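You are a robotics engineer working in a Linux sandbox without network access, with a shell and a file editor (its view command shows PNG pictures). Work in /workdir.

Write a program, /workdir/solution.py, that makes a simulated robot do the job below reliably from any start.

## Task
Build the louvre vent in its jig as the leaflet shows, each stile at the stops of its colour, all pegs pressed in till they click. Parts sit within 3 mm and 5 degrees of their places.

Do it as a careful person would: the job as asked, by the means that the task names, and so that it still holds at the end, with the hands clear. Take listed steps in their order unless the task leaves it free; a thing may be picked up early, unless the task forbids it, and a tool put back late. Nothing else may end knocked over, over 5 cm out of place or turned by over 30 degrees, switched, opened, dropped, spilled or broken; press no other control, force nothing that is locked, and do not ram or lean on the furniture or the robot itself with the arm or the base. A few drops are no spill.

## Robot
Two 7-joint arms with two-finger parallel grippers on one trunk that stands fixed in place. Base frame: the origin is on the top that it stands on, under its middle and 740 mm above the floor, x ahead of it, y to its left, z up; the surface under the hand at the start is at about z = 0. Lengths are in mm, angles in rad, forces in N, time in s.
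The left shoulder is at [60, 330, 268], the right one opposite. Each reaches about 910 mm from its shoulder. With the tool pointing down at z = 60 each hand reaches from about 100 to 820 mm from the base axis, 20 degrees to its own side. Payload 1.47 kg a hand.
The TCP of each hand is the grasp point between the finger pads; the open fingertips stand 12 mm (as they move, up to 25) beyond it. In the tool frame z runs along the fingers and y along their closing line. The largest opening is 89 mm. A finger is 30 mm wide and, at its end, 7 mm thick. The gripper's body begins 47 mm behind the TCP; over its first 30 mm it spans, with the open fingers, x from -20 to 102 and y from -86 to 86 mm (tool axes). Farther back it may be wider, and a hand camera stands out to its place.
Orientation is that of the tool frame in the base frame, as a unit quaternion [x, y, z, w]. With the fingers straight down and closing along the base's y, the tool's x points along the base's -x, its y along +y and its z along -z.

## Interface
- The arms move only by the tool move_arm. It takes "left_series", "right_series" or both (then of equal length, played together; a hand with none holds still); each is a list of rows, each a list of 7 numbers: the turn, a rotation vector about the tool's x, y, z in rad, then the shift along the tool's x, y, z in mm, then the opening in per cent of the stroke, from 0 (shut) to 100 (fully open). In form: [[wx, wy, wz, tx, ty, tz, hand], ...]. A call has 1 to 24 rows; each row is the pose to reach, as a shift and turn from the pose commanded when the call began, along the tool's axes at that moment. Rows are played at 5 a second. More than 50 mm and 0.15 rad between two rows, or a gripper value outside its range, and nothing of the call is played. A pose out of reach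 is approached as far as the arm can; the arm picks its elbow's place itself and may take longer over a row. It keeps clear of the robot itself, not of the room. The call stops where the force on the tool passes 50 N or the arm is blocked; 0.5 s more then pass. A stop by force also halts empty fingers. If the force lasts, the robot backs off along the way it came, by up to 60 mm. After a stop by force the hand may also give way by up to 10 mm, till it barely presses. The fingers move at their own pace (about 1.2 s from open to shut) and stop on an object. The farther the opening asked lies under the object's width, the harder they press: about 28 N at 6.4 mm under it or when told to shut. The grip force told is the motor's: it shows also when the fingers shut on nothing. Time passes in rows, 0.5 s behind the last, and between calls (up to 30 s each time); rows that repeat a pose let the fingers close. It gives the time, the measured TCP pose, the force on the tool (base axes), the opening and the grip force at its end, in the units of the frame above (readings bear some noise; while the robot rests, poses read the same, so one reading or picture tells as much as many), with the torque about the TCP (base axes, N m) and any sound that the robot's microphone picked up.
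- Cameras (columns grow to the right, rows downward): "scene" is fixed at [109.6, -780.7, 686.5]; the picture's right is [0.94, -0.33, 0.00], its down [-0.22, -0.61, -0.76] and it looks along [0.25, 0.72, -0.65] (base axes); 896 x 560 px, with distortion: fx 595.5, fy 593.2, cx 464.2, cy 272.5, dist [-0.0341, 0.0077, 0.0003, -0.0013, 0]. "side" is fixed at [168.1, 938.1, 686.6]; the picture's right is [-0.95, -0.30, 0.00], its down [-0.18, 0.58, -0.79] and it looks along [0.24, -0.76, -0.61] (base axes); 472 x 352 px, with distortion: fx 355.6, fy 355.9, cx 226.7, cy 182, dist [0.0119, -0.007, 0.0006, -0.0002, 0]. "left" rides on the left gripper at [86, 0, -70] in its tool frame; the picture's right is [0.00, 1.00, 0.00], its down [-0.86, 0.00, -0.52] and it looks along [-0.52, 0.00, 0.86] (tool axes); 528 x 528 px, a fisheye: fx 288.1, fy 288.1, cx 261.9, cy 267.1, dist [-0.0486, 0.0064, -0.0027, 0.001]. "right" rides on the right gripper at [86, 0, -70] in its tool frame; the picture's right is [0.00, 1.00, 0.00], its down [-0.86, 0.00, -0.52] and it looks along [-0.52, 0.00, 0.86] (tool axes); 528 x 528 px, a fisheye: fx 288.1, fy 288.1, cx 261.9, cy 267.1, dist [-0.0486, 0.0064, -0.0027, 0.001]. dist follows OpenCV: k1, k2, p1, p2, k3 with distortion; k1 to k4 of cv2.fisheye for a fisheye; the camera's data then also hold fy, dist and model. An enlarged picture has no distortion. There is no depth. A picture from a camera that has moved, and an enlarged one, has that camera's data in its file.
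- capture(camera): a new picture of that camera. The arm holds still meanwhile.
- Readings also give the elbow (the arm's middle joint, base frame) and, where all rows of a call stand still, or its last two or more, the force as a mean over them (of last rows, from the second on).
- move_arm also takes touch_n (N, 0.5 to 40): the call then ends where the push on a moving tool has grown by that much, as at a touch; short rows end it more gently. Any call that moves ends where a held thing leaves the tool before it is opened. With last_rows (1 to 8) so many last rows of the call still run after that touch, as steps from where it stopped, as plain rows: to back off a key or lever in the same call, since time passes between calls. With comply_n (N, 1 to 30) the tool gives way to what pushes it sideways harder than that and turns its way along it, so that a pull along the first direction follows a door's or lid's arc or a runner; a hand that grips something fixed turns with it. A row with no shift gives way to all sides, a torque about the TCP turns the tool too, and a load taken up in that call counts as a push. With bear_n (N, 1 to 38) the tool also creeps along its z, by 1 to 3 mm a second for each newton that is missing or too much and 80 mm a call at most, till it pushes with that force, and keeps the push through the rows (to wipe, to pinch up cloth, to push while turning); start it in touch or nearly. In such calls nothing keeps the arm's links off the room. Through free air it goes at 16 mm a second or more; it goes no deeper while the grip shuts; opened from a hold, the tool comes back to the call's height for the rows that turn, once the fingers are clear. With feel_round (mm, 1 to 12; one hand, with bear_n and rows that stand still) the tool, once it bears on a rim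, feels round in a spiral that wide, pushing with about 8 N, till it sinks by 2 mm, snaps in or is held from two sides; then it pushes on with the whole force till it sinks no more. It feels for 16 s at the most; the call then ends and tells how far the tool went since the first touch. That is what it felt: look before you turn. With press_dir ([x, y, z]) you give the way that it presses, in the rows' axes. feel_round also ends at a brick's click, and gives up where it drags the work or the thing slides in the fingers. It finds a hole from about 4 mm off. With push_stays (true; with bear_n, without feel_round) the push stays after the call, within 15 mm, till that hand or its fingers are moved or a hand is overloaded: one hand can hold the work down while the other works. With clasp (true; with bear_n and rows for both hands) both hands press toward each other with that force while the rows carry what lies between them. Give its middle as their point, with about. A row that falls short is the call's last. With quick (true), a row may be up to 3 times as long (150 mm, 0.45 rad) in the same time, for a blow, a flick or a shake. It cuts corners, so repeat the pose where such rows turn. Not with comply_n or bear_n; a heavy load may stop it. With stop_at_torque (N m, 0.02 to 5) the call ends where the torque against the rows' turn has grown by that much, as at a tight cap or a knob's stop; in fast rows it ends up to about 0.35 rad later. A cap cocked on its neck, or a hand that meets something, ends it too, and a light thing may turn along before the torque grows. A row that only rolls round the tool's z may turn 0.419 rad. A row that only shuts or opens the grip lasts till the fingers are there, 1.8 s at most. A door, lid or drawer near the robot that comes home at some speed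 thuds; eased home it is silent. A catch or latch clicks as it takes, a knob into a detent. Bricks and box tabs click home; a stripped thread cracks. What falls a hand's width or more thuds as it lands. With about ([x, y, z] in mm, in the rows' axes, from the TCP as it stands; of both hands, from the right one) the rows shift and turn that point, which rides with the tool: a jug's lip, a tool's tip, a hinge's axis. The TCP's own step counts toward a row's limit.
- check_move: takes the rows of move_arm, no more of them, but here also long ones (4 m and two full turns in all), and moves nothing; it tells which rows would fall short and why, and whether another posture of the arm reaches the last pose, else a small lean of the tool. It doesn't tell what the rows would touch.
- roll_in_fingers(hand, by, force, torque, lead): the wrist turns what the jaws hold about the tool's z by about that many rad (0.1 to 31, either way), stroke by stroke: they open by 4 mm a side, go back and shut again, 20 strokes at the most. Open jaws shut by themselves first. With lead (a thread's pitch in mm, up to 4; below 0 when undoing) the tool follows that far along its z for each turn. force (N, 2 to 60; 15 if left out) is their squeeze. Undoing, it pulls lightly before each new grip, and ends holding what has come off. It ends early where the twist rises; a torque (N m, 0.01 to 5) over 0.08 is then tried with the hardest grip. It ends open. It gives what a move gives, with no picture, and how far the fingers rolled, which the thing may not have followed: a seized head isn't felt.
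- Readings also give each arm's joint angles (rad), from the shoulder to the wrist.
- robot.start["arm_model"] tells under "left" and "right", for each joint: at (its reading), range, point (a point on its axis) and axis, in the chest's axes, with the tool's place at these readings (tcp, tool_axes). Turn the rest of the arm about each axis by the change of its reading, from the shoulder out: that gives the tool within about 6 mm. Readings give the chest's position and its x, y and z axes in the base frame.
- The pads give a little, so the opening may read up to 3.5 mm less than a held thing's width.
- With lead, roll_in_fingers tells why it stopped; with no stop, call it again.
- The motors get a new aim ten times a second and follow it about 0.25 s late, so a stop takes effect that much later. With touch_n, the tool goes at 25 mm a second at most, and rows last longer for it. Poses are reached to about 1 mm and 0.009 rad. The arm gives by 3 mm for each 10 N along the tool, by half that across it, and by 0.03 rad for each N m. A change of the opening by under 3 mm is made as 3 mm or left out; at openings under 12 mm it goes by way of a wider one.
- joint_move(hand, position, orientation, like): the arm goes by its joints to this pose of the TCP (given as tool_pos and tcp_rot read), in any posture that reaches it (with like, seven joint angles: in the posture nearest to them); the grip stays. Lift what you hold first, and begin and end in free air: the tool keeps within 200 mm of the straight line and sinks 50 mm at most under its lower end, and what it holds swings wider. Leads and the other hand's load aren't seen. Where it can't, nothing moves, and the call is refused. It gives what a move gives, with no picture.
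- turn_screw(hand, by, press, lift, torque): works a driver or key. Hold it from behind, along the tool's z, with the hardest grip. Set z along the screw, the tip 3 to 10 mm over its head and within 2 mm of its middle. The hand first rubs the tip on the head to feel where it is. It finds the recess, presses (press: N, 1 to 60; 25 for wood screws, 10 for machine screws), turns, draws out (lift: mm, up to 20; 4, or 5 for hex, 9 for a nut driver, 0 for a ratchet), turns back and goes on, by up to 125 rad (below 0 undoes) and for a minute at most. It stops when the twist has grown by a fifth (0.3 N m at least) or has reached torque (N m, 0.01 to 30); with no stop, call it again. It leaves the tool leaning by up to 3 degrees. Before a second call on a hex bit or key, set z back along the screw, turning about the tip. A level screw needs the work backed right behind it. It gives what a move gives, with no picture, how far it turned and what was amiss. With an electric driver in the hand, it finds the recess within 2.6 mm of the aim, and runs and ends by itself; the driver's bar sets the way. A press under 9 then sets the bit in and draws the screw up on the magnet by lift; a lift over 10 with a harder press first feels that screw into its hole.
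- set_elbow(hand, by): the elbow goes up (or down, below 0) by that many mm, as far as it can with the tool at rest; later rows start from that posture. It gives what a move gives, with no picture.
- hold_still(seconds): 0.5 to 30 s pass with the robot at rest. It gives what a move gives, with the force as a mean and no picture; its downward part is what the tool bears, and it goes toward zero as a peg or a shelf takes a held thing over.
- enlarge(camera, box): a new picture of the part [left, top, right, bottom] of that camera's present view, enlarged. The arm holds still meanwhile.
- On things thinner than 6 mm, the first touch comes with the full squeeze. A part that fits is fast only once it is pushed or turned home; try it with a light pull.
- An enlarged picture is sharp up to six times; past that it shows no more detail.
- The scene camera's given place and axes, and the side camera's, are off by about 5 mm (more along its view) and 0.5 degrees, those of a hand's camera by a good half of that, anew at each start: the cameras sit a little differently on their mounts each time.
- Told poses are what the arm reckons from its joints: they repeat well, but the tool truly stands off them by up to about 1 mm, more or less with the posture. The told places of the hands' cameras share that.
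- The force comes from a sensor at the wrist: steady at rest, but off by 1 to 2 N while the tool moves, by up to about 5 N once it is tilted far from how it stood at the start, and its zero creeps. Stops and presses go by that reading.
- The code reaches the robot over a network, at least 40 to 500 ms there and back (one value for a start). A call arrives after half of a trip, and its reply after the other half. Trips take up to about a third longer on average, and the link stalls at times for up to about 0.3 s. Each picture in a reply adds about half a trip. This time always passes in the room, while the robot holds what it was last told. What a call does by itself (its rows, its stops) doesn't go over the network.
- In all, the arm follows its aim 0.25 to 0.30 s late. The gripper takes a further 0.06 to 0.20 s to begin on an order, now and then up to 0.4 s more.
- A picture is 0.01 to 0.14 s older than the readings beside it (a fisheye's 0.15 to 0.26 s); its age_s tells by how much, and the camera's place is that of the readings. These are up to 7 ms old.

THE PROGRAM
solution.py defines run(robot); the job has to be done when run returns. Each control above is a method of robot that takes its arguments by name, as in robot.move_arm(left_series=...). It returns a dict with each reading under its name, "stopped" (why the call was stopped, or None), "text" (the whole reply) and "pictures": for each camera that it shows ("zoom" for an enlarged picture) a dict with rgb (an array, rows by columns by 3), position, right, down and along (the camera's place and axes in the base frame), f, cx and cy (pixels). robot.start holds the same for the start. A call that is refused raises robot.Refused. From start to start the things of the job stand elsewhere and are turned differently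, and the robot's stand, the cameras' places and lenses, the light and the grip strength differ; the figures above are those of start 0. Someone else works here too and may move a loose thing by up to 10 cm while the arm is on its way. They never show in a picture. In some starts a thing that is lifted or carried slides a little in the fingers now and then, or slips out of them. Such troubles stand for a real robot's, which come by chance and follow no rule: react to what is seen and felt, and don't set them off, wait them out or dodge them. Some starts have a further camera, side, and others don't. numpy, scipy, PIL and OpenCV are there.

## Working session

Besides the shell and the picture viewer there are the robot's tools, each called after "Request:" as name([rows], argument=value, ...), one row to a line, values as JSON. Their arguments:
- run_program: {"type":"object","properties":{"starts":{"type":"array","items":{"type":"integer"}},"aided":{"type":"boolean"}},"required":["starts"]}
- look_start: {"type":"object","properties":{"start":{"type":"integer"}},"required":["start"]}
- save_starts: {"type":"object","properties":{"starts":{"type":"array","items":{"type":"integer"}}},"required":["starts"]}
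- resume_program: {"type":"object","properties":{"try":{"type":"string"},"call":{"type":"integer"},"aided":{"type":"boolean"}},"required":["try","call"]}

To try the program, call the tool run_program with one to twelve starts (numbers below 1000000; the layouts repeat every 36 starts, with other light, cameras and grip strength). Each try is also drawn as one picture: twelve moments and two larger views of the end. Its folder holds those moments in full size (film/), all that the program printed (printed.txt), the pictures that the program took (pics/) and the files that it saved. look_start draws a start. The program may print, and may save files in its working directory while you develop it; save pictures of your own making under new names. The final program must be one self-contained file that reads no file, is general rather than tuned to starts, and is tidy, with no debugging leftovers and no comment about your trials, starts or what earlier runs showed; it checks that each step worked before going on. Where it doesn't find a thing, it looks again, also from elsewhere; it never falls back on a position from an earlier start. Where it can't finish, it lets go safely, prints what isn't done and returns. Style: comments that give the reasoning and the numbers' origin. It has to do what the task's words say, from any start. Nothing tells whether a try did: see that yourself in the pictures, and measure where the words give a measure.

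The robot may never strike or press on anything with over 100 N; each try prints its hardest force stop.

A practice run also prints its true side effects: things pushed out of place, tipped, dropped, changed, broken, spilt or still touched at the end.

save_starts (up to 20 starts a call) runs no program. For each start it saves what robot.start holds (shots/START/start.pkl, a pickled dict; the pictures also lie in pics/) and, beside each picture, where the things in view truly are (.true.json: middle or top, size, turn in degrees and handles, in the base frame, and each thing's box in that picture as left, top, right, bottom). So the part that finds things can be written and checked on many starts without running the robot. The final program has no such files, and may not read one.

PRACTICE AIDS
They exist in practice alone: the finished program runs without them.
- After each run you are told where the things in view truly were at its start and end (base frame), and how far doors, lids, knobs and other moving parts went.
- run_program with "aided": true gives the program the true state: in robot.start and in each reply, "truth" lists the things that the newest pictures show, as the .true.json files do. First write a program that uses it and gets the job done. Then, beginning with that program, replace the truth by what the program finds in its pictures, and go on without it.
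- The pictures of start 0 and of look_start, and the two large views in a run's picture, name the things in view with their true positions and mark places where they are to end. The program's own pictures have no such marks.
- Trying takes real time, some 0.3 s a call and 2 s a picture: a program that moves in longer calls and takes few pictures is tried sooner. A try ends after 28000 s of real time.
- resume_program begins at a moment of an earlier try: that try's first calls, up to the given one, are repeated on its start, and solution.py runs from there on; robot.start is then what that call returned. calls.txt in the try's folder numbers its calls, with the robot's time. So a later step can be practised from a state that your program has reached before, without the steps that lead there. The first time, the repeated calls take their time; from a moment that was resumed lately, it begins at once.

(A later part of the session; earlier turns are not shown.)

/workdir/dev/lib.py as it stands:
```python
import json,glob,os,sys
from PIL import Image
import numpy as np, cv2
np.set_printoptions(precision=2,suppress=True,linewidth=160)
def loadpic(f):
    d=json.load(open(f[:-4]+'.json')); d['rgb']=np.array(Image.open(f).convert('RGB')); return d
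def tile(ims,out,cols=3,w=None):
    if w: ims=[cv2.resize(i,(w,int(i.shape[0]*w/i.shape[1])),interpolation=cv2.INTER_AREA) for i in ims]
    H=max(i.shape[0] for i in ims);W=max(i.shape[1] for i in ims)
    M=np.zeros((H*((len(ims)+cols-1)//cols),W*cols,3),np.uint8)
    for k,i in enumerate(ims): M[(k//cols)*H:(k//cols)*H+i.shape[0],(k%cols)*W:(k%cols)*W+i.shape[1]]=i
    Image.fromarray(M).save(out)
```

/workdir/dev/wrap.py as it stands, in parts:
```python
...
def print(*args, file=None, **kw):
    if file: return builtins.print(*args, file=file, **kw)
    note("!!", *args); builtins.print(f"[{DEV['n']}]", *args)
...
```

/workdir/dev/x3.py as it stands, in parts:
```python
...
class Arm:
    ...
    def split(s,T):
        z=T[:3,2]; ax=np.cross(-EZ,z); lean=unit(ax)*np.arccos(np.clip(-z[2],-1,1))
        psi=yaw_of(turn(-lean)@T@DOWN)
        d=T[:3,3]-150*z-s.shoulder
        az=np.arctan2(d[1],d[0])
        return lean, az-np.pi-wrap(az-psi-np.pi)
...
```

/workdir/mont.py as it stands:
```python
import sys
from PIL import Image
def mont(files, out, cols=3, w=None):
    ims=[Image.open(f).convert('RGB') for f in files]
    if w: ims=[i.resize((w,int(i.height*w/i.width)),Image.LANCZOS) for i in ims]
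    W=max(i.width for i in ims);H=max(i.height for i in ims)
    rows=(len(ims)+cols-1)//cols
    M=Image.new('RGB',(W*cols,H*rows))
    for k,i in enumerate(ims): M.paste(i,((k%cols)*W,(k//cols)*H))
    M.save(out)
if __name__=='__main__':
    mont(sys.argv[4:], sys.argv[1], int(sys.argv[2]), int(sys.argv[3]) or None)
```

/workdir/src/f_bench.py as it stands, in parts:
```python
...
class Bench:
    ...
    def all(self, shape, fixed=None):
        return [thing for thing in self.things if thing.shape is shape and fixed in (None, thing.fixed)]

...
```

```bash
cd /workdir/runs/033_start40 && awk -F'[][]' '$2>=755' notes.txt | cut -c1-170 | grep -v "cand\|fallen\|close" | head -20; awk '$1>=756' log.txt | sed 's/left hand would fall short/SHORT/; s/(1 is at the shoulder)//; s/another posture of the arm reaches the last pose/other/; s/left hand out of reach, approached as far as the arm can/OOR/; s/left_series/n/' | cut -c1-175 | head -70
```

```text
[755] take <[ -0.  148.6   0. ] [-18.1  -0.   46.6]> (np.float64(16.0), np.float64(26.0), 0.0, 0)
[762] confirm button peg left 0.68 <[-0.2 -0.2 -0. ] [ 1.  -0.2  0.2]>
[762]       true-est take [-0.3 -1.2  0.7]
[764] confirm button peg left 0.67 <[-0.   0.5 -0. ] [-0.6 -0.4  0.8]>
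[764]       true-est take [ 0.1 -1.9  0.1]
[797] !! button peg: the left hand fell short of its aim
[804] !! Traceback (most recent call last): /   File "solution.py", line 2457, in run /     (job.attempt(name, step) if hasattr(job, 'attempt') else step()) /      ~~~~~~
[823] !! end 25 button peg 1456s cpu 124s
756 check_move left {'n': 4} 0.6s every row is in reach
757 move_arm left {'n': 7} 1.7s 1087.2 [372.7 190.  139.8] [ 0.   0.8 -0.4] 25.6 [ 0.75 -0.39 -0.28  2.72 -0.36  0.72 -0.1 ] None
758 move_arm left {'n': 4} 1.2s 1089.0 [428.1 287.5 141. ] [ 0.3  1.1 -0.6] 25.6 [ 0.61 -0.49 -0.68  2.88 -0.46  0.27 -0.35] None
759 move_arm left {'n': 4} 1.2s 1090.7 [485.8 385.4 140.8] [ 1.9  1.8 -0.9] 25.6 [ 1.02 -0.68 -1.49  2.78 -0.33  0.02 -0.84] None
760 set_elbow left {'hand': 'left', 'by': 250} 1.7s 1093.4 [485.3 384.8 141. ] [ 1.2  1.1 -1.1] 25.6 [ 0.33 -0.2  -0.56  2.65  1.4   0.41 -2.1 ] None {'OOR': 'row 1'}
761 move_arm left {'n': 4} 1.1s 1095.0 [499.2 409.7  75.3] [ 1.1  1.3 -1.5] 25.6 [ 0.28  0.15 -0.67  2.55  1.77  0.73 -2.48] None
762 enlarge None {'camera': 'left', 'box': [211, 202, 315, 305]} 0.6s
763 move_arm left {'n': 4, 'touch_n': 6} 3.7s 1100.5 [544.  381.8  28.3] [ 1.4  1.5 -1.3] 25.6 [ 0.3   0.41 -0.57  2.41  1.99  0.8  -2.54] None
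764 enlarge None {'camera': 'left', 'box': [193, 255, 329, 392]} 0.8s
765 move_arm left {'n': 1} 1.5s 1102.5 [543.9 381.9  28.3] [ 1.3  1.6 -1.4] 15.5 [ 0.3   0.41 -0.57  2.41  1.99  0.8  -2.54] None {'left_mean force': [1.26, 1.44, -1.4], 'righ
766 move_arm left {'n': 3} 1.5s 1103.8 [543.9 382.   63.6] [ 1.5  1.4 -1.5] 15.5 [ 0.32  0.28 -0.59  2.43  1.89  0.73 -2.46] None
767 check_move left {'n': 21} 1.6s every row is in reach
768 move_arm left {'n': 7} 2.3s 1107.4 [522.7 268.9  77.4] [ 1.5  1.6 -0.5] 15.5 [ 0.7   0.2  -0.43  2.39  2.15  0.05 -2.86] None
769 move_arm left {'n': 6} 2.2s 1109.5 [504.1 150.5 101.3] [ 0.7  1.  -0.4] 15.5 [-0.07  0.58  0.91  2.03  1.91 -0.9  -3.06] None
770 move_arm left {'n': 9} 1.1s 1110.5 [502.2 135.1 113.6] [ 0.6  0.9 -0.3] 15.5 [-0.26  1.02  1.36  1.95  1.61 -1.4  -3.07] None {'OOR': 'row 1 (row 1: joint 7 at its end ; s
771 set_elbow left {'hand': 'left', 'by': 250} 1.1s 1111.6 [502.  135.  113.3] [ 0.6  1.1 -0.3] 15.5 [-0.26  1.02  1.36  1.95  1.61 -1.4  -3.07] None {'OOR': 'row 1'}
772 check_move left {'n': 21} 2.0s SHORT: row 2, 3, 4, 5, 6, 7, 8, 9, 10, 11, 12, 13, 14, 15, 16, 17, 18, 19, 20, 21 (row 2: joint 7 at its end ; short by 7.0 mm and 0.035 rad
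773 check_move left {'n': 21} 2.1s SHORT: row 3, 4, 5, 6, 7, 8, 9, 10, 11, 12, 13, 14, 15, 16, 17, 18, 19, 20, 21 (row 3: joint 7 at its end ; short by 6.0 mm and 0.052 rad; a
774 check_move left {'n': 21} 2.1s SHORT: row 3, 4, 5, 6, 7, 8, 9, 10, 11, 12, 13, 14, 15, 16, 17, 18, 19, 20, 21 (row 3: joint 7 at its end ; short by 9.0 mm and 0.052 rad; a
775 check_move left {'n': 3} 0.6s SHORT: row 1, 2, 3 (row 1: joint 7 at its end ; short by 16.0 mm and 0.017 rad; other)
776 check_move left {'n': 3} 0.5s SHORT: row 1, 2, 3 (row 1: joint 7 at its end ; short by 48.0 mm and 0.017 rad; other)
777 check_move left {'n': 4} 0.5s SHORT: row 1, 2, 3, 4 (row 1: joint 7 at its end ; short by 48.0 mm and 0.017 rad; other)
778 check_move left {'n': 3} 0.3s SHORT: row 1, 2, 3 (row 1: joint 7 at its end ; short by 113.0 mm and 0.0 rad; other)
779 check_move left {'n': 4} 0.4s SHORT: row 1, 2, 3, 4 (row 1: joint 7 at its end ; short by 113.0 mm and 0.0 rad; other)
780 check_move left {'n': 3} 0.4s SHORT: row 1, 2, 3 (row 1: joint 7 at its end ; short by 216.0 mm and 0.017 rad; other)
781 check_move left {'n': 4} 0.4s SHORT: row 1, 2, 3, 4 (row 1: joint 7 at its end ; short by 216.0 mm and 0.017 rad; other)
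782 check_move left {'n': 4} 0.3s SHORT: row 1, 2, 3, 4 (row 1: joint 7 at its end ; short by 16.0 mm and 0.017 rad; other)
783 move_arm left {'n': 22} 1.2s 1122.3 [501.2 135.  116.1] [ 0.4  1.4 -0.7] 15.5 [-0.27  1.03  1.37  1.97  1.59 -1.41 -3.06] None {'OOR': 'row 2 (row 2: joint 7 at its end ; 
784 set_elbow left {'hand': 'left', 'by': 250} 1.0s 1123.4 [501.5 135.3 116. ] [ 0.3  1.4 -0.5] 15.5 [-0.27  1.01  1.36  1.97  1.6  -1.4  -3.06] None {'OOR': 'row 1'}
785 check_move left {'n': 21} 2.2s SHORT: row 2, 3, 4, 5, 6, 7, 8, 9, 10, 11, 12, 13, 14, 15, 16, 17, 18, 19, 20, 21 (row 2: joint 7 at its end ; short by 6.0 mm and 0.035 rad
786 check_move left {'n': 21} 2.6s SHORT: row 2, 3, 4, 5, 6, 7, 8, 9, 10, 11, 12, 13, 14, 15, 16, 17, 18, 19, 20, 21 (row 2: joint 7 at its end ; short by 4.0 mm and 0.035 rad
787 check_move left {'n': 21} 2.0s SHORT: row 3, 4, 5, 6, 7, 8, 9, 10, 11, 12, 13, 14, 15, 16, 17, 18, 19, 20, 21 (row 3: joint 7 at its end ; short by 9.0 mm and 0.035 rad; a
788 check_move left {'n': 3} 0.5s SHORT: row 1, 2, 3 (row 1: joint 7 at its end ; short by 21.0 mm and 0.0 rad; other)
789 check_move left {'n': 3} 0.5s SHORT: row 1, 2, 3 (row 1: joint 7 at its end ; short by 45.0 mm and 0.017 rad; other)
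790 check_move left {'n': 4} 0.5s SHORT: row 1, 2, 3, 4 (row 1: joint 7 at its end ; short by 45.0 mm and 0.017 rad; other)
791 check_move left {'n': 3} 0.3s SHORT: row 1, 2, 3 (row 1: joint 7 at its end ; short by 110.0 mm and 0.0 rad; other)
792 check_move left {'n': 4} 0.4s SHORT: row 1, 2, 3, 4 (row 1: joint 7 at its end ; short by 110.0 mm and 0.0 rad; other)
793 check_move left {'n': 3} 0.3s SHORT: row 1, 2, 3 (row 1: joint 7 at its end ; short by 213.0 mm and 0.017 rad; other)
794 check_move left {'n': 4} 0.4s SHORT: row 1, 2, 3, 4 (row 1: joint 7 at its end ; short by 213.0 mm and 0.017 rad; other)
795 check_move left {'n': 4} 0.3s SHORT: row 1, 2, 3, 4 (row 1: joint 7 at its end ; short by 21.0 mm and 0.0 rad; other)
796 move_arm left {'n': 22} 1.1s 1134.3 [501.4 135.2 116.4] [ 0.3  1.1 -0.4] 15.5 [-0.27  1.03  1.37  1.97  1.6  -1.41 -3.06] None {'OOR': 'row 2 (row 2: joint 7 at its end ; 
797 set_elbow left {'hand': 'left', 'by': 250} 1.1s 1135.4 [501.4 135.2 116.1] [ 0.2  1.3 -0.4] 15.5 [-0.27  1.03  1.37  1.97  1.6  -1.41 -3.06] None {'OOR': 'row 1'}
798 move_arm left {'n': 2} 1.0s 1136.3 [501.  135.  124.6] [ 0.1  0.9 -0.6] 15.5 [-0.3   1.17  1.49  1.95  1.5  -1.56 -3.06] None {'OOR': 'row 1 (row 1: joint 7 at its end ; s
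799 check_move left {'n': 3} 1.3s SHORT: row 2, 3 (row 2: the arm would meet the robot's body; short by 114.0 mm and 0.681 rad; other)
800 check_move left {'n': 3} 0.4s SHORT: row 2, 3 (row 2: the arm would meet the robot's body; short by 131.0 mm and 0.82 rad; other)
801 check_move left {'n': 3} 0.3s SHORT: row 2, 3 (row 2: joint 7 at its end ; short by 73.0 mm and 0.262 rad; other)
802 check_move left {'n': 3} 0.3s SHORT: row 2, 3 (row 2: joint 7 at its end ; short by 73.0 mm and 0.262 rad; other)
803 check_move left {'n': 3} 0.4s SHORT: row 2, 3 (row 2: the arm would meet the robot's body; short by 150.0 mm and 0.593 rad; other)
804 check_move left {'n': 3} 0.3s SHORT: row 2, 3 (row 2: the arm would meet the robot's body; short by 148.0 mm and 0.576 rad; other)
805 move_arm left {'n': 2} 1.0s 1139.7 [501.  137.  133.9] [ 0.4  1.  -0.6] 15.5 [-0.31  1.19  1.52  1.96  1.49 -1.6  -3.06] None {'OOR': 'row 1 (row 1: joint 7 at its end ; s
806 check_move left {'n': 3} 1.2s SHORT: row 2, 3 (row 2: the arm would meet the robot's body; short by 113.0 mm and 0.681 rad; other)
807 check_move left {'n': 3} 0.4s SHORT: row 2, 3 (row 2: the arm would meet the robot's body; short by 131.0 mm and 0.803 rad; other)
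808 check_move left {'n': 3} 0.3s SHORT: row 2, 3 (row 2: joint 7 at its end ; short by 73.0 mm and 0.262 rad; other)
809 check_move left {'n': 3} 0.4s SHORT: row 2, 3 (row 2: joint 7 at its end ; short by 75.0 mm and 0.279 rad; other)
810 check_move left {'n': 3} 0.3s SHORT: row 2, 3 (row 2: joint 7 at its end ; short by 45.0 mm and 0.175 rad; other)
811 check_move left {'n': 3} 0.4s SHORT: row 2, 3 (row 2: joint 7 at its end ; short by 44.0 mm and 0.175 rad; other)
812 move_arm left {'n': 24, 'touch_n': 4} 6.4s 1146.2 [500.7 136.5  59.4] [0.6 0.6 1.4] 15.5 [-0.21  1.03  1.22  2.02  1.52 -1.3  -2.92] stopped in row 17 (left hand): the for
813 move_arm left {'n': 1} 5.0s 1147.5 [501.6 136.7  60.8] [2.9 1.  3.2] 22.0 [-0.21  1.03  1.22  2.01  1.53 -1.3  -2.93] None {'left_mean force': [2.25, 0.8, 2.48], 'right_me
814 move_arm left {'n': 3} 3.7s 1148.9 [490.4 132.6  82.1] [ 0.4  1.2 -0.3] 22.7 [-0.22  0.99  1.26  2.04  1.57 -1.32 -2.93] None
815 check_move left {'n': 4} 0.3s every row is in reach
816 move_arm left {'n': 9} 1.7s 1151.8 [399.1 305.3 189.8] [ 0.2  0.7 -0.2] 22.7 [-1.19  0.88  1.95  2.4   1.99 -1.31 -2.44] None
817 set_elbow left {'hand': 'left', 'by': 250} 1.0s 1153.4 [398.8 305.1 189.5] [ 0.2  0.8 -0.1] 22.7 [-1.59  0.33  2.05  2.32  2.46 -0.89 -2.9 ] None {'OOR': 'row 1'}
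818 move_arm left {'n': 6} 1.4s 1155.4 [329.5 435.4 249.8] [-0.2  0.9 -0.2] 22.7 [-2.02  0.7   2.2   2.29  2.44 -1.24 -2.59] None
819 set_elbow left {'hand': 'left', 'by': 250} 0.8s 1156.8 [329.9 435.  249.8] [-0.2  0.6 -0.4] 22.7 [-2.36  0.46  2.32  2.25  2.69 -1.1  -2.9 ] None {'OOR': 'row 1'}
820 move_arm left {'n': 5} 1.3s 1158.7 [273.  542.9 300.8] [-0.3  0.5 -0.6] 22.7 [-2.31  0.63  2.07  2.02  2.57 -1.41 -2.57] None
821 set_elbow left {'hand': 'left', 'by': 250} 0.9s 1160.1 [273.5 542.9 300.4] [-0.1  0.5 -0.5] 22.7 [-2.77  0.28  2.19  1.98  2.91 -1.27 -3.  ] None {'OOR': 'row 1'}
822 move_arm left {'n': 3} 1.0s 1161.5 [238.9 607.2 330.1] [-0.3  0.3 -0.6] 22.7 [-2.39  0.32  1.71  1.75  2.82 -1.44 -2.77] None
823 set_elbow left {'hand': 'left', 'by': 250} 0.8s 1162.7 [238.6 607.6 330.1] [-0.4  0.4 -0.3] 22.7 [-2.42  0.23  1.65  1.75  2.91 -1.42 -2.88] None {'OOR': 'row 1'}
```

```bash
cd /workdir/runs/033_start40 && awk -F'[][]' '$2>=640 && $2<=756' notes.txt | cut -c1-150 | grep -v "cand\|fallen\|close" | head -60; cat > /workdir/dev/tr.py <<'E'
import sys,ast
run,name=sys.argv[1:3]; lo,hi=(int(a) for a in sys.argv[3:5]) if len(sys.argv)>3 else (0,10**6)
last=[]
for l in open(f'/workdir/runs/{run}/truth.txt'):
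    n,rest=l.split(' ',1)
    cur=[tuple(round(float(v)) for v in c) for k,c in eval(rest.replace('np.float64','')) if name in k]
    new=[c for c in cur if all(max(abs(a-b) for a,b in zip(c,o))>1 for o in last)]
    if new and lo<=int(n)<=hi: print(n,new)
    last=(last+new)[-12:]
E
python3 /workdir/dev/tr.py 033_start40 bead 560 830
```

```text
[641] confirm cover bead left 0.88 <[-0.  -0.1  0. ] [0.3 0.  0.2]>
[641]       true-est take [-0.1 -0.7 -0.4]
[648] held 0.82 <[-0.1 -0.1  0.3] [ 1.2 -0.6 -0.3]>
[648] sight 0.72 <[-0.1 -0.3 -0.1] [ 0.2  1.1 -0.7]>
[648]       true-est held [-1.  -1.1 -0.5]
[650] in <[ 0.  -0.1 -0.2] [1.1 0.1 1. ]> [-1.3  1.6  5.1]
[655] sight 0.68 <[-0.1 -0.2  0.1] [-0.2  0.3 -0.4]>
[655]       true-est inspect [-1.  -0.9  0.2]
[655] inspect cover bead 0.77 <[-0.1 -0.1 -0.5] [-0.4 -0.4  0.2]> 1.49
[655] ===== 22 cover bead 1115s
[657] take <[-180.    0.    0.] [ 0.  -0.  26.3]> (np.float64(32.0), np.float64(46.0), np.float64(0.0), 0)
[663] confirm cover bead left 0.94 <[-0.1 -0.1  0.1] [ 0.1 -0.4  0.4]>
[663]       true-est take [-0.1 -0.3 -0.1]
[665] confirm cover bead left 0.89 <[-0.3  0.1  0. ] [-0.4  0.1  0.1]>
[665]       true-est take [ 0.3 -0.4 -0.3]
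[672] held 0.81 <[-0.2  0.1  0.2] [-1.2  0.3  0.1]>
[672] sight 0.72 <[-0.4  0.3 -0. ] [-0.2  0.2 -0. ]>
[672]       true-est held [-1.2 -2.1 -0.4]
[674] in <[-0.2  0.1  0.1] [-0.7  0.5  0.9]> [-1.5  1.2  3.5]
[679] sight 0.67 <[-0.3  0.1  0.1] [-0.2 -0.2 -0.2]>
[679]       true-est inspect [-1.  -1.  -0.6]
[679] inspect cover bead 0.81 <[-0.1 -0.3 -0. ] [-0.5  0.8  0.7]> 1.58
[679] ===== 23 button peg 1157s
[681] take <[  0.5 148.9  -0.1] [-18.    0.1  46.7]> (np.float64(16.0), np.float64(21.0), 1.0, 0)
[685] confirm button peg left 0.75 <[ 0.   0.2 -0.8] [-0.2  0.6  2.6]>
[687] confirm button peg left 0.75 <[ 0.   0.4 -0. ] [-0.7  0.3  0.9]>
[694] held 0.76 <[ 1.   0.2 -0. ] [-0.6  0.5  0. ]>
[694] sight 0.64 <[ 0.   0.2 -0.1] [ 0.  -0.2  0.4]>
[694] holder 0.72 <[ 0. -0. -0.] [ 0.  0. -0.]>
[696] in 16.32 <[ 0.1  0.  -0.1] [ -0.2  -0.3 -16.6]> [-1.6  1.8  2.7]
[700] ===== 24 button peg 1210s
[702] take <[  0.3 142.4  -0.1] [-18.9   0.1  45.4]> (np.float64(16.0), np.float64(26.0), np.float64(1.1122011014295663), 0)
[705] confirm button peg left 0.74 <[0.  1.3 0. ] [ 0.9 -1.  -1. ]>
[707] confirm button peg left 0.70 <[0.1 0.4 0. ] [-1.5  0.3  0.7]>
[714] held 0.70 <[-0.1 -5.3 -0. ] [-1.2 -0.1  1.5]>
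[714] sight 0.63 <[0.  0.2 0.2] [-0.9  0.3 -0.3]>
[714] holder 0.77 <[0.  0.1 0. ] [ 0.2  0.1 -0. ]>
[716] in 15.70 <[ 0.  -0.   0.2] [-0.4  0.2  2.5]> [-1.2  1.1 -0.1]
[719] in 15.70 <[-0.  -0.  -0.2] [-0.5  0.1  2.4]> [-0.9  0.5  0.1]
[722] in 15.70 <[ 0.  -0.   0.2] [0.  0.4 2.2]> [-1.   0.7  0.4]
[725] in 15.70 <[-0.  -0.  -0.2] [ 0.5 -0.1  2.2]> [-1.1  0.9  0. ]
[728] in 15.70 <[-0.  -0.  -0.2] [-0.3 -0.4  2.1]> [-1.   0.9  0.3]
[731] in 15.70 <[-0.  -0.5  0.3] [0.5 0.2 2. ]> [-1.1  0.7 -0.1]
[734] in 15.70 <[ 0.1  0.2 -0.3] [0.1 0.5 2. ]> [-1.1  1.  -0.3]
[737] in 15.70 <[ 0.  -0.1 -0.2] [ 0.5 -0.   1.8]> [-1.1  1.1 -0.4]
[740] in 15.70 <[-0.  -0.1  0.3] [0.5 0.1 1.8]> [-0.8  0.9  0.1]
[743] in 15.70 <[ 0.  -0.1 -0.2] [-0.   0.1  1.4]> [-1.   0.5 -0.1]
[747] held 0.77 <[ 0.2 -6.8  0. ] [11.4 -0.2 -1.3]>
[747] sight 0.66 <[ 0.1 -0.   0.1] [-0.6  0.4  0. ]>
[747] holder 0.69 <[0.1 0.1 0.2] [ 0.3  0.1 -0.1]>
[749] in 19.66 <[-0.3  0.2 -0.1] [ -0.7  -0.  -17.4]> [-1.3  1.1  0.5]
[753] ===== 25 button peg 1344s
[755] take <[ -0.  148.6   0. ] [-18.1  -0.   46.6]> (np.float64(16.0), np.float64(26.0), 0.0, 0)
643 [(348, 390, 41)]
645 [(319, 245, 120)]
646 [(292, 102, 119)]
647 [(274, 16, 67)]
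649 [(273, 15, 61)]
650 [(274, 14, 58)]
667 [(368, 480, 40)]
669 [(402, 305, 120)]
670 [(435, 132, 119)]
671 [(457, 16, 68)]
673 [(457, 16, 62)]
674 [(457, 16, 58)]
749 [(247, 21, 58)]
```

```bash
cd /workdir/runs/033_start42 && awk -F'[][]' '$2>=660 && $2<=850' notes.txt | cut -c1-140 | grep -v "cand\|fallen\|close\|sight\|take\|confirm" | head -70; python3 /workdir/dev/tr.py 033_start42 button 600 1600
```

```text
[660]       true-est inspect [ 0.2 -1.2 -0.5]
[660] inspect cover bead 0.84 <[-0.1 -0.2 -0.2] [-0.3  0.5  0. ]> 0.99
[660] ===== 22 cover bead 1236s
[675] held 0.84 <[ 0.3  0.  -0.1] [ 0.5  0.3 -0.1]>
[675]       true-est held [ 0.5 -1.8 -0.7]
[677] in <[ 0.1  0.1 -0. ] [-0.   1.   0.1]> [-0.5 -1.8  3.5]
[682]       true-est inspect [-0.3 -1.1 -1. ]
[682] inspect cover bead 0.85 <[0.1 0.1 0.1] [ 0.2 -0.5  0.3]> 0.85
[682] ===== 23 button peg 1266s
[721] held 0.73 <[-1.2 -0.3 -0. ] [ 1.  -0.8 -0.4]>
[721] holder 0.67 <[-0.1 -0.1 -0.2] [-0.3 -0.5 -0.2]>
[723] in 17.44 <[-0.1 -0.2  0. ] [  0.3   0.1 -17. ]> [ 0.1 -0.1  5.4]
[727] ===== 24 button peg 1355s
[747] held 0.79 <[-0.3 -0.  -0. ] [ 0.4 -0.4 -0.7]>
[747] holder 0.74 <[-0. -0.  0.] [-0.   0.1  0. ]>
[747]       true-est held [ 0.8  0.  -0.8]
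[749] in 17.79 <[ 0.1 -0.4 -0.2] [  0.4   0.4 -18. ]> [-2.1 -2.   2.7]
[753]       true-est freed [ 0.4 -1.   0.5]
[753] ===== 25 button peg 1408s
[769] held 0.65 <[-0.3  2.5  0. ] [ 1.6  1.4 -1. ]>
[769] holder 0.77 <[-0. -0.  0.] [-0.7  0.1  0. ]>
[769]       true-est held [-2.7 -2.9 -0. ]
[771] in 16.38 <[ 0.3 -0.2  0.1] [  0.4   0.4 -16.1]> [ 1.7 -1.1  3.2]
[775]       true-est freed [-1.6 -1.9 -0.8]
[775] ===== 26 button peg 1458s
[808] held 0.70 <[-1.1 -0.5 -0. ] [-0.4 -0.8 -0.8]>
[808] holder 0.82 <[-0.  -0.  -0.1] [-0.1  0.1 -0.1]>
[810] in 17.55 <[-0.1 -0.1 -0.1] [ -0.4   0.2 -16.4]> [-2.6 -1.   3.5]
[814] ===== 27 button peg 1546s
[820] touch <[-0.1  0.1  0. ] [-0.2 -0.6 -8.2]> [ 0.2 -1.2 -0.4]
[821] press <[ 0.2 -0.2  0. ] [-0.6 -0.   0.8]> [-1.   0.5 21.3] 1
[822] ===== 28 button peg 1570s
[827] touch <[-0.   0.1 -0.2] [-0.1 -0.2 -7.8]> [ 0.5 -1.5 -0.1]
[828] press <[ 0.1  0.5 -0.2] [-0.8  0.9  0.5]> [ 0.3 -1.2 19.1] 1
[829] ===== 29 button peg 1591s
[834] touch <[ 0.1  0.1 -0. ] [ 0.1 -0.2 -8.9]> [ 0.4 -1.5  0.1]
[835] press <[ 0.3  0.2 -0. ] [-1.  -2.3  0.6]> [-0.9  0.4 18.3] 1
[836] ===== 30 button peg 1617s
[842] touch <[-0.1  0.   0.1] [-0.5  0.2  2.4]> [ 0.3 -1.5  0.1]
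[843] !! button peg: the button peg is not in its hole
741 [(385, 269, 41)]
743 [(234, 200, 65)]
744 [(224, 110, 85)]
745 [(225, 11, 87)]
746 [(275, -38, 90)]
748 [(276, -39, 87)]
749 [(275, -39, 66)]
764 [(613, 235, 42)]
766 [(560, 105, 67)]
767 [(512, -14, 88)]
768 [(455, -38, 91)]
770 [(456, -40, 87)]
771 [(455, -40, 67)]
827 [(275, -39, 64)]
828 [(274, -39, 57)]
835 [(456, -39, 57)]
```

```bash
cd /workdir/runs/033_start40 && awk '$1>=712 && $1<=753' log.txt | grep -v check_move | sed 's/left_series/n/; s/the force on the tool/F/' | cut -c1-190 | awk 'NR<=10 || NR>=28' ; python3 /workdir/mont.py /tmp/a.png 3 440 o0714_held.jpg o0747_held.jpg o0753_freed.jpg ../033_start42/o0808_held.jpg ../033_start42/o0814_freed.jpg ../033_start42/o0775_freed.jpg
```

```text
712 move_arm left {'n': 1} 1.0s 1029.8 [237.4 157.9 111. ] [-0.6  1.1 -0.6] 15.5 [ 1.08 -0.07 -0.1   2.5  -0.25  1.31  0.92] None
713 move_arm left {'n': 16} 4.5s 1033.9 [284.8  52.3 117.9] [-1.   1.  -0.5] 15.5 [ 1.06  0.32 -0.13  1.99 -0.04  1.49 -0.11] None
714 enlarge None {'camera': 'left', 'box': [183, 223, 339, 380]} 0.9s
715 move_arm left {'n': 1} 1.4s 1035.5 [280.9  57.4 112.3] [-0.8  0.8 -0.3] 15.5 [ 1.06  0.23 -0.13  2.11 -0.04  1.37 -0.11] None
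716 move_arm left {'n': 7, 'touch_n': 6} 3.4s 1036.9 [281.1  57.1 111.9] [-1.2  1.1 -0.1] 15.5 [ 1.06  0.23 -0.13  2.1  -0.04  1.37 -0.11] stopped in row 3 (left hand): F changed by as much 
717 move_arm left {'n': 1} 3.0s 1037.9 [280.9  57.5 114.1] [-1.   0.8 -0.4] 15.5 [ 1.06  0.23 -0.13  2.1  -0.04  1.38 -0.11] None
718 move_arm left {'n': 1} 0.8s 1038.8 [282.1  55.5 114. ] [-0.8  0.8 -0.6] 15.5 [ 1.06  0.23 -0.13  2.09 -0.04  1.38 -0.11] None
719 move_arm left {'n': 8, 'touch_n': 6} 3.1s 1040.2 [282.   55.4 111.8] [-0.9  0.5  0.1] 15.5 [ 1.06  0.24 -0.13  2.1  -0.04  1.38 -0.11] stopped in row 3 (left hand): F changed by as much 
720 move_arm left {'n': 1} 3.1s 1041.2 [282.   55.8 114.6] [-0.8  1.2  0. ] 15.5 [ 1.06  0.23 -0.13  2.1  -0.04  1.38 -0.11] None
721 move_arm left {'n': 1} 0.8s 1042.2 [280.1  59.3 114.4] [-0.8  0.9 -0.7] 15.5 [ 1.05  0.22 -0.13  2.11 -0.04  1.38 -0.11] None
739 move_arm left {'n': 1} 1.1s 1062.4 [279.1  61.3 113.4] [-1.1  0.8 -0.7] 15.5 [ 1.04  0.22 -0.11  2.12 -0.04  1.37 -0.1 ] None
740 move_arm left {'n': 7, 'touch_n': 6} 3.4s 1063.8 [279.   61.  111.2] [-0.8  0.9  0.1] 15.5 [ 1.03  0.22 -0.11  2.12 -0.04  1.37 -0.1 ] stopped in row 3 (left hand): F changed by as much 
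741 move_arm left {'n': 1} 3.0s 1064.8 [279.1  61.  113.2] [-0.9  0.9 -0.6] 15.5 [ 1.03  0.22 -0.11  2.12 -0.04  1.37 -0.1 ] None
742 move_arm left {'n': 1} 0.9s 1065.8 [280.8  57.2 113. ] [-1.2  0.9 -1. ] 15.5 [ 1.03  0.23 -0.11  2.1  -0.05  1.38 -0.11] None
743 move_arm left {'n': 7, 'touch_n': 6} 2.9s 1067.2 [281.   57.4 110.8] [-1.   0.5 -0.1] 15.5 [ 1.03  0.23 -0.1   2.1  -0.05  1.37 -0.11] stopped in row 3 (left hand): F changed by as much 
744 move_arm left {'n': 1} 3.0s 1068.2 [280.6  57.9 117.6] [-1.1  0.9 -0.5] 15.5 [ 1.03  0.22 -0.1   2.1  -0.05  1.39 -0.11] None
746 move_arm left {'n': 2} 1.3s 1069.7 [282.3  57.5 117.5] [-1.   0.4 -0.7] 15.5 [ 1.03  0.22 -0.1   2.1  -0.05  1.38 -0.11] None
747 enlarge None {'camera': 'left', 'box': [181, 224, 341, 385]} 0.9s
748 move_arm left {'n': 2} 1.6s 1071.5 [283.4  52.7 116.3] [-1.   1.  -0.4] 15.5 [ 1.03  0.13 -0.1   2.2  -0.06  1.25 -0.09] None
749 move_arm left {'n': 8, 'touch_n': 6} 10.7s 1074.2 [283.6  52.1  95.9] [-1.3  1.1  0.5] 15.5 [ 1.03  0.18 -0.1   2.21 -0.05  1.2  -0.09] stopped in row 8 (left hand): F changed by as much
750 move_arm left {'n': 1} 4.2s 1075.2 [283.4  52.4  96. ] [-0.2 -0.8 -0.4] 15.5 [ 1.03  0.17 -0.1   2.22 -0.05  1.2  -0.09] None
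751 move_arm left {'n': 1} 4.9s 1076.6 [283.4  52.6  95.9] [-1.1  0.6 -0.4] 22.7 [ 1.02  0.18 -0.1   2.21 -0.05  1.21 -0.1 ] None {'left_mean force': [-0.8, 0.39, -0.35], 'right_mean force':
752 move_arm left {'n': 3} 1.2s 1078.1 [288.8  42.7 118.6] [-1.1  0.8 -0.6] 22.7 [ 1.02  0.17 -0.09  2.14 -0.05  1.28 -0.1 ] None
753 enlarge None {'camera': 'left', 'box': [199, 236, 319, 357]} 0.7s
```

View /tmp/a.png

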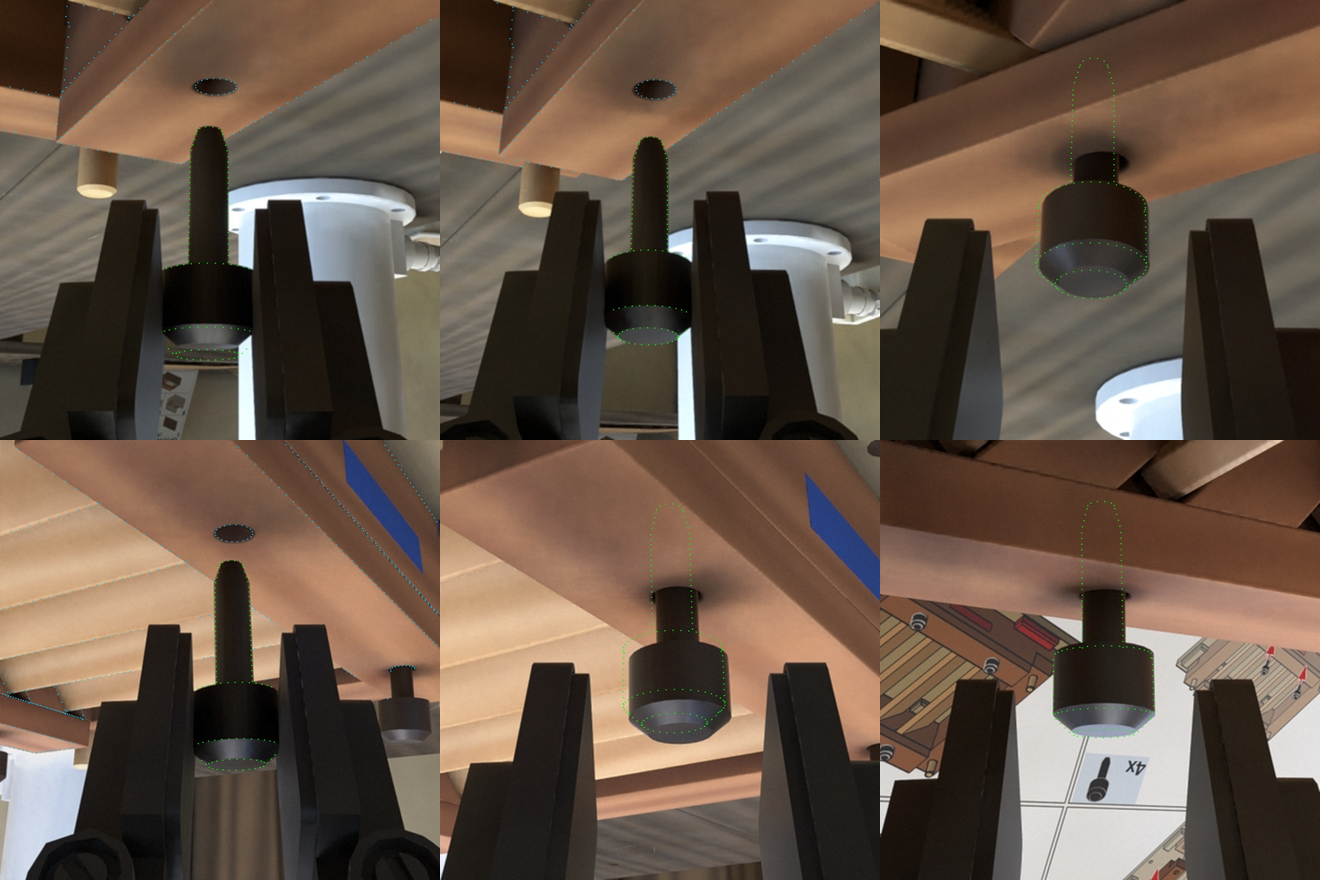

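```bash
cd /workdir/runs/033_start40 && ls film | tr '\n' ' '; ls pics | sed -n '1,3p'; ls ../033_start42/o08[2-9]* ../033_start42/o09* ../033_start42/o1* | tr '\n' ' ' | sed 's#../033_start42/##g' | cut -c1-600; python3 - <<'E'
from PIL import Image
a=Image.open('film.png').crop((0,600,1280,1000)); a.save('/tmp/e40.png')
b=Image.open('../033_start42/film.png').crop((0,600,1280,1000))
c=Image.new('RGB',(1280,1220)); c.paste(a,(0,0)); c.paste(b,(0,400))
for i,f in enumerate(['o0694_held.jpg','o0700_freed.jpg','../033_start42/o0727_freed.jpg']): c.paste(Image.open(f).resize((420,420)),(i*425,800))
c.save('/tmp/a.png')
E
cat /workdir/dev/off.py
```

```text
00_0s.png 01_36s.png 02_84s.png 03_121s.png 04_171s.png 05_271s.png 06_376s.png 07_600s.png 08_701s.png 09_822s.png 10_1018s.png 11_1163s.png 000_left.json
000_left.png
000_right.json
o0848_close.jpg o0861_close.jpg o0874_close.jpg o0875_close.jpg o0876_close.jpg o0890_close.jpg o0891_close.jpg o0892_close.jpg o0905_close.jpg o0906_close.jpg o0907_close.jpg o0908_close.jpg o0909_close.jpg o0910_close.jpg o0911_close.jpg o0912_close.jpg o0926_close.jpg o0927_close.jpg o0940_close.jpg o0945_close.jpg o0950_close.jpg o0956_close.jpg o0957_close.jpg o0969_close.jpg o0970_close.jpg o0989_close.jpg o1001_take.jpg o1006_close.jpg o1007_close.jpg o1008_close.jpg o1021_close.jpg o1034_close.jpg o1035_close.jpg o1036_close.jpg o1050_close.jpg o1051_close.jpg o1093_close.jpg o1098_clo
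# offline helpers: load the sources, views with a run's calibration
import sys; sys.path.insert(0,'/workdir/dev')
from lib import *
import pickle
def note(*a): print(*a)
def show(*a): pass
for _f in sorted(glob.glob('/workdir/src/*.py')): exec(compile(open(_f).read(),_f,'exec'))
CAM=pose((86,0,-70),np.array([[0,1,0],[-0.8558,0,-0.5173],[-0.5173,0,0.8558]]).T)
def state(run,k='*'): return pickle.load(open(sorted(glob.glob(f'/workdir/runs/{run}/state{k}*.pkl') or glob.glob(f'/workdir/runs/{run}*/state{k}*.pkl'))[-1],'rb'))
def picfile(run,n):
    d=sorted(glob.glob(f'/workdir/runs/{run}*'))[0]
    if not os.path.exists(d+'/log.txt'): return glob.glob(f'{d}/pics/{n:03d}_*.png')[0]
    ns=[int(l.split()[0]) for l in open(d+'/log.txt') if l.split()[1] in ('capture','enlarge')]
    fs=sorted(glob.glob(d+'/pics/*.png'),key=lambda f:int(os.path.basename(f).split('_')[0]))
    return fs[len(fs)-len(ns):][ns.index(n)]
def getview(run,n,arm,gap=88.8):
    f=picfile(run,n)
    v=View(loadpic(f),inv(arm['origin']),arm['mount'],[],arm['tint'])
    v.tool=inv(arm['origin'])@v.told@inv(CAM); v.blockers=[(v.tool@m,h+1) for m,h in hand_boxes(gap)[:7]]
    return v
def overlay(view,items,s=2,others=()):
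    im=cv2.resize(view.rgb.astype(np.uint8),None,fx=s,fy=s,interpolation=cv2.INTER_CUBIC)
    for shape,place in items:
        _,px,*_=drawn_edges(view,shape,place,others)
        for u in px: cv2.circle(im,tuple(np.round(((u+0.5)*s-0.5)*16).astype(int)),14,(0,255,0),-1,cv2.LINE_AA,4)
    return im
import re
SH={s.name:s for s in list(globals().values()) if isinstance(s,Shape)}
def p6(t):
    v=np.array([float(x) for x in re.findall(r'-?\d+\.?\d*(?:e-?\d+)?',t)][:6]); v[:3]=np.radians(v[:3]); return from_six(v)
def f6(m): a=to_six(m); return f"<{np.degrees(a[:3]).round(1)} {a[3:].round(1)}>"
def events(run):
    d=sorted(glob.glob(f'/workdir/runs/{run}*'))[0]; st=state(run); arms={a['side']:a for a in st['arms']}
    for l in open(d+'/notes.txt'):
        m=re.match(r'\[(\d+)\] (\w+) (.*)',l)
        if not m: continue
        n,kind,rest=int(m[1]),m[2],m[3]
        if kind=='take': grip=p6(rest); wd=[float(x) for x in re.findall(r'\d+\.?\d*',rest[rest.index('>'):].replace('float64',''))]
        if kind=='confirm':
            m=re.match(r'(.*) (left|right) ',rest); shape,side=SH[m[1]],m[2]
        if kind in('confirm','held'): yield n,kind,shape,arms[side],grip,wd,rest
```

View /tmp/a.png

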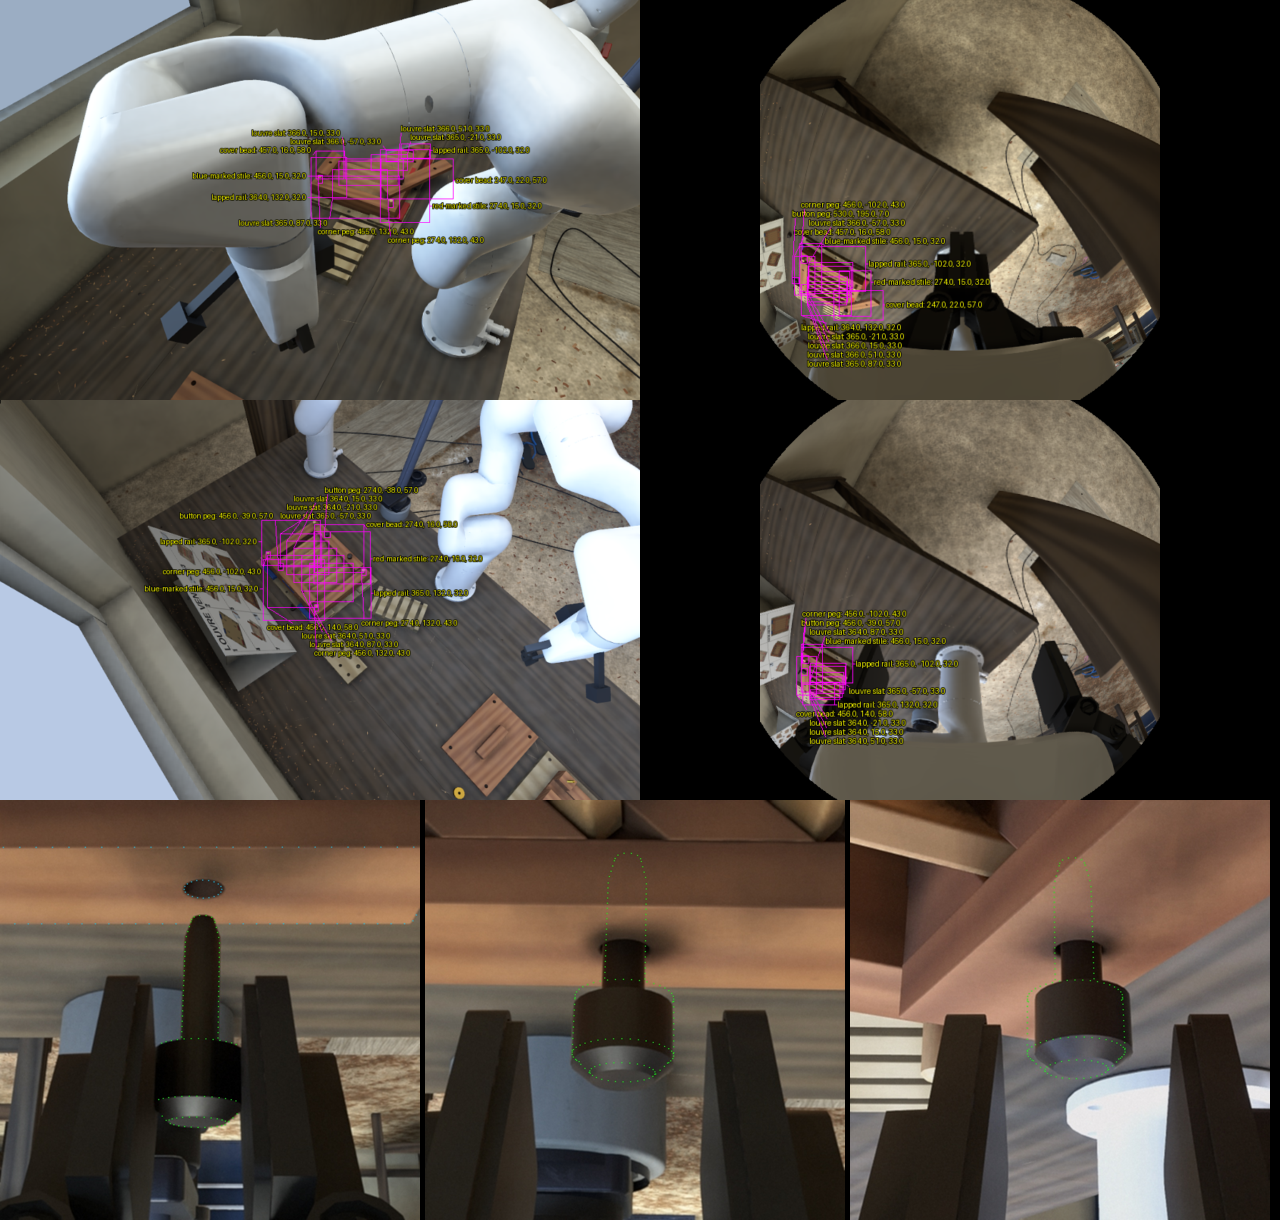

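```bash
cd /workdir && grep -n -i "press" src_016/*.py src_018/*.py | grep "#\|\"\"\"" | cut -c1-190 | head -12; sed -n 245,311p src/b0_shape.py; grep -n "def fit\|def best_fit" -A12 src/c_vision.py | cut -c1-150 | head -70
```

```text
src_016/g_steps.py:374:        """Press a peg with the shut fingertips until it clicks."""
src_018/g_steps.py:474:        """Press a peg with the shut fingertips until it clicks."""

class Slat(Shape):
    """x along it, y through it, z across its width, from its middle. Its edges are rounded."""

    HALF, ROUNDING = np.array([82.0, 4, 22]), 1.0

    def __init__(self):
        super().__init__("slat", symmetric=True)
        self.cuboid(-82, 82, -4, 4, -22, 22)
        for x in (-82, 82):     # seen edge-on, only its ends tell where it is along and across
            self.line((x, -2.5, 22), (x, 2.5, 22), 0.25)
        for x in (-52, 0, 52):
            self.patch("pale", x - 24, x + 24, 0, 0, 22)
        self.flanks("pale", 74, 4, -15, 9)
        for x, (y, z) in itertools.product((-80, 65), ((0, 22), (-4, 12), (4, 12))):
            self.plain_strip(x, x + 15, y, z)

    def edges(self, eye):
        # A rounded edge shows where the sight line grazes it, or at its middle between two
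        # faces that are both in sight.
        points, tangents = super().edges(eye)
        out = np.sign(points) * (np.abs(points) > self.HALF - 1e-6)
        facing = out * (eye - points)
        grazing = np.abs(facing).sum(1, keepdims=True) - np.abs(facing)
        normals = unit(out * np.where((facing < 0).any(1, keepdims=True), grazing, 1))
        return points + self.ROUNDING * (normals - out), tangents


def make_block():
    block = Shape("peg block")
    block.cuboid(-69, 69, -36, 36, 0, BLOCK_TOP)
    block.patch("tan", -60, 60, -30, -8, BLOCK_TOP)
    for x in BLOCK_HOLES:
        block.ring(x, -18, BLOCK_TOP, 4.1)
        block.ring(x, 18, BLOCK_TOP, 5.7)
    return block


def make_leaflet():
    """From the middle of its lower edge, x toward its back: an A3 board that leans by 30 degrees."""
    leaflet, lean = Shape("leaflet"), turn(EY, np.pi / 6)
    leaflet.line((0, -210, 0), (0, 210, 0), 6.0)
    for y in (-210, 210):
        leaflet.line((0, y, 0), apply(lean, (0, y, 297)), 4.0)
        leaflet.patch("bench", -8, 8, y * 1.06, y * 1.12, 0)
        leaflet.patch("white", 8, 14, y * 0.8, y * 0.94, 0)
    leaflet.patch("white", 5, 5, -180, 180, 0)
    leaflet.patch("bench", -8, -8, -180, 180, 0)
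    middle, half = box(0, 8, -210, 210, 0, 297)
    leaflet.boxes.append((lean @ middle, half))
    leaflet.solid(0, LEAFLET_FOOT, -210, 210, 0, 4)
    leaflet.solid(100, LEAFLET_FOOT, -140, 140, 0, 160)     # its prop
    return leaflet


JIG, RAIL, BEAD, SLAT, BLOCK = make_jig(), make_rail(), make_bead(), Slat(), make_block()
LEAFLET = make_leaflet()
RACK = Shape("rack")                        # x along the slats that stand in it
RACK.solid(-45, 45, -78, 78, 0, 22)
POST = Shape("post")                        # an arm's foot, or the camera's pole between them
POST.solid(-62, 62, -45, 45, 0, 340)
POST.solid(-45, 45, -62, 62, 0, 340)
RED_STILE, BLUE_STILE = make_stile("red", 1), make_stile("blue", -1)
CORNER_PEG = Peg("corner peg", [(0, 3.5), (4, 5), (53, 5), (54, 4.2)], [0, 3], "pale")
BUTTON_PEG = Peg("button peg", [(0, 2.25), (4.3, 3.3), (26, 3.3), (26, 8), (35.6, 8), (38.4, 5.1)],
                 [0, 3, 4, 5], "black")

129:def fit(views, shape, guess, spread, reach=3.0, others=()):
130-    """Pose of a shape, and the share of its visible edges that were found (0 to 1).
131-
132-    spread is how far the pose may be off the guess (three turns and three shifts in the shape's
133-    axes), reach how far from the drawn edges to look (mm). The pull narrows round by round, so
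134-    that a strong edge nearby draws the shape in at first, but does not bias the result.
135-    """
136-    spread = np.maximum(np.asarray(spread, float), 1e-6)
137-    steps = np.array([1e-4] * 3 + [1e-2] * 3)
138-    six = np.zeros(6)
139-    for narrow in (1.0, 0.5, 0.2, 0.0):
140-        found, lengthwise = [], []
141-        for view in views:
--
171:def best_fit(views, shape, guesses, spread, reach, others=(), enough=0.8):
172-    """The best fit from several guesses. The earlier ones are likelier, so a later one has to be
173-    clearly better, and is not even tried once a fit is good enough."""
174-    best = None
175-    for guess in guesses:
176-        result = fit(views, shape, guess, spread, reach, others)
177-        if best is None or result[1] > best[1] + 0.03:
178-            best = result
179-        if best[1] > enough:
180-            break
181-    return best
```

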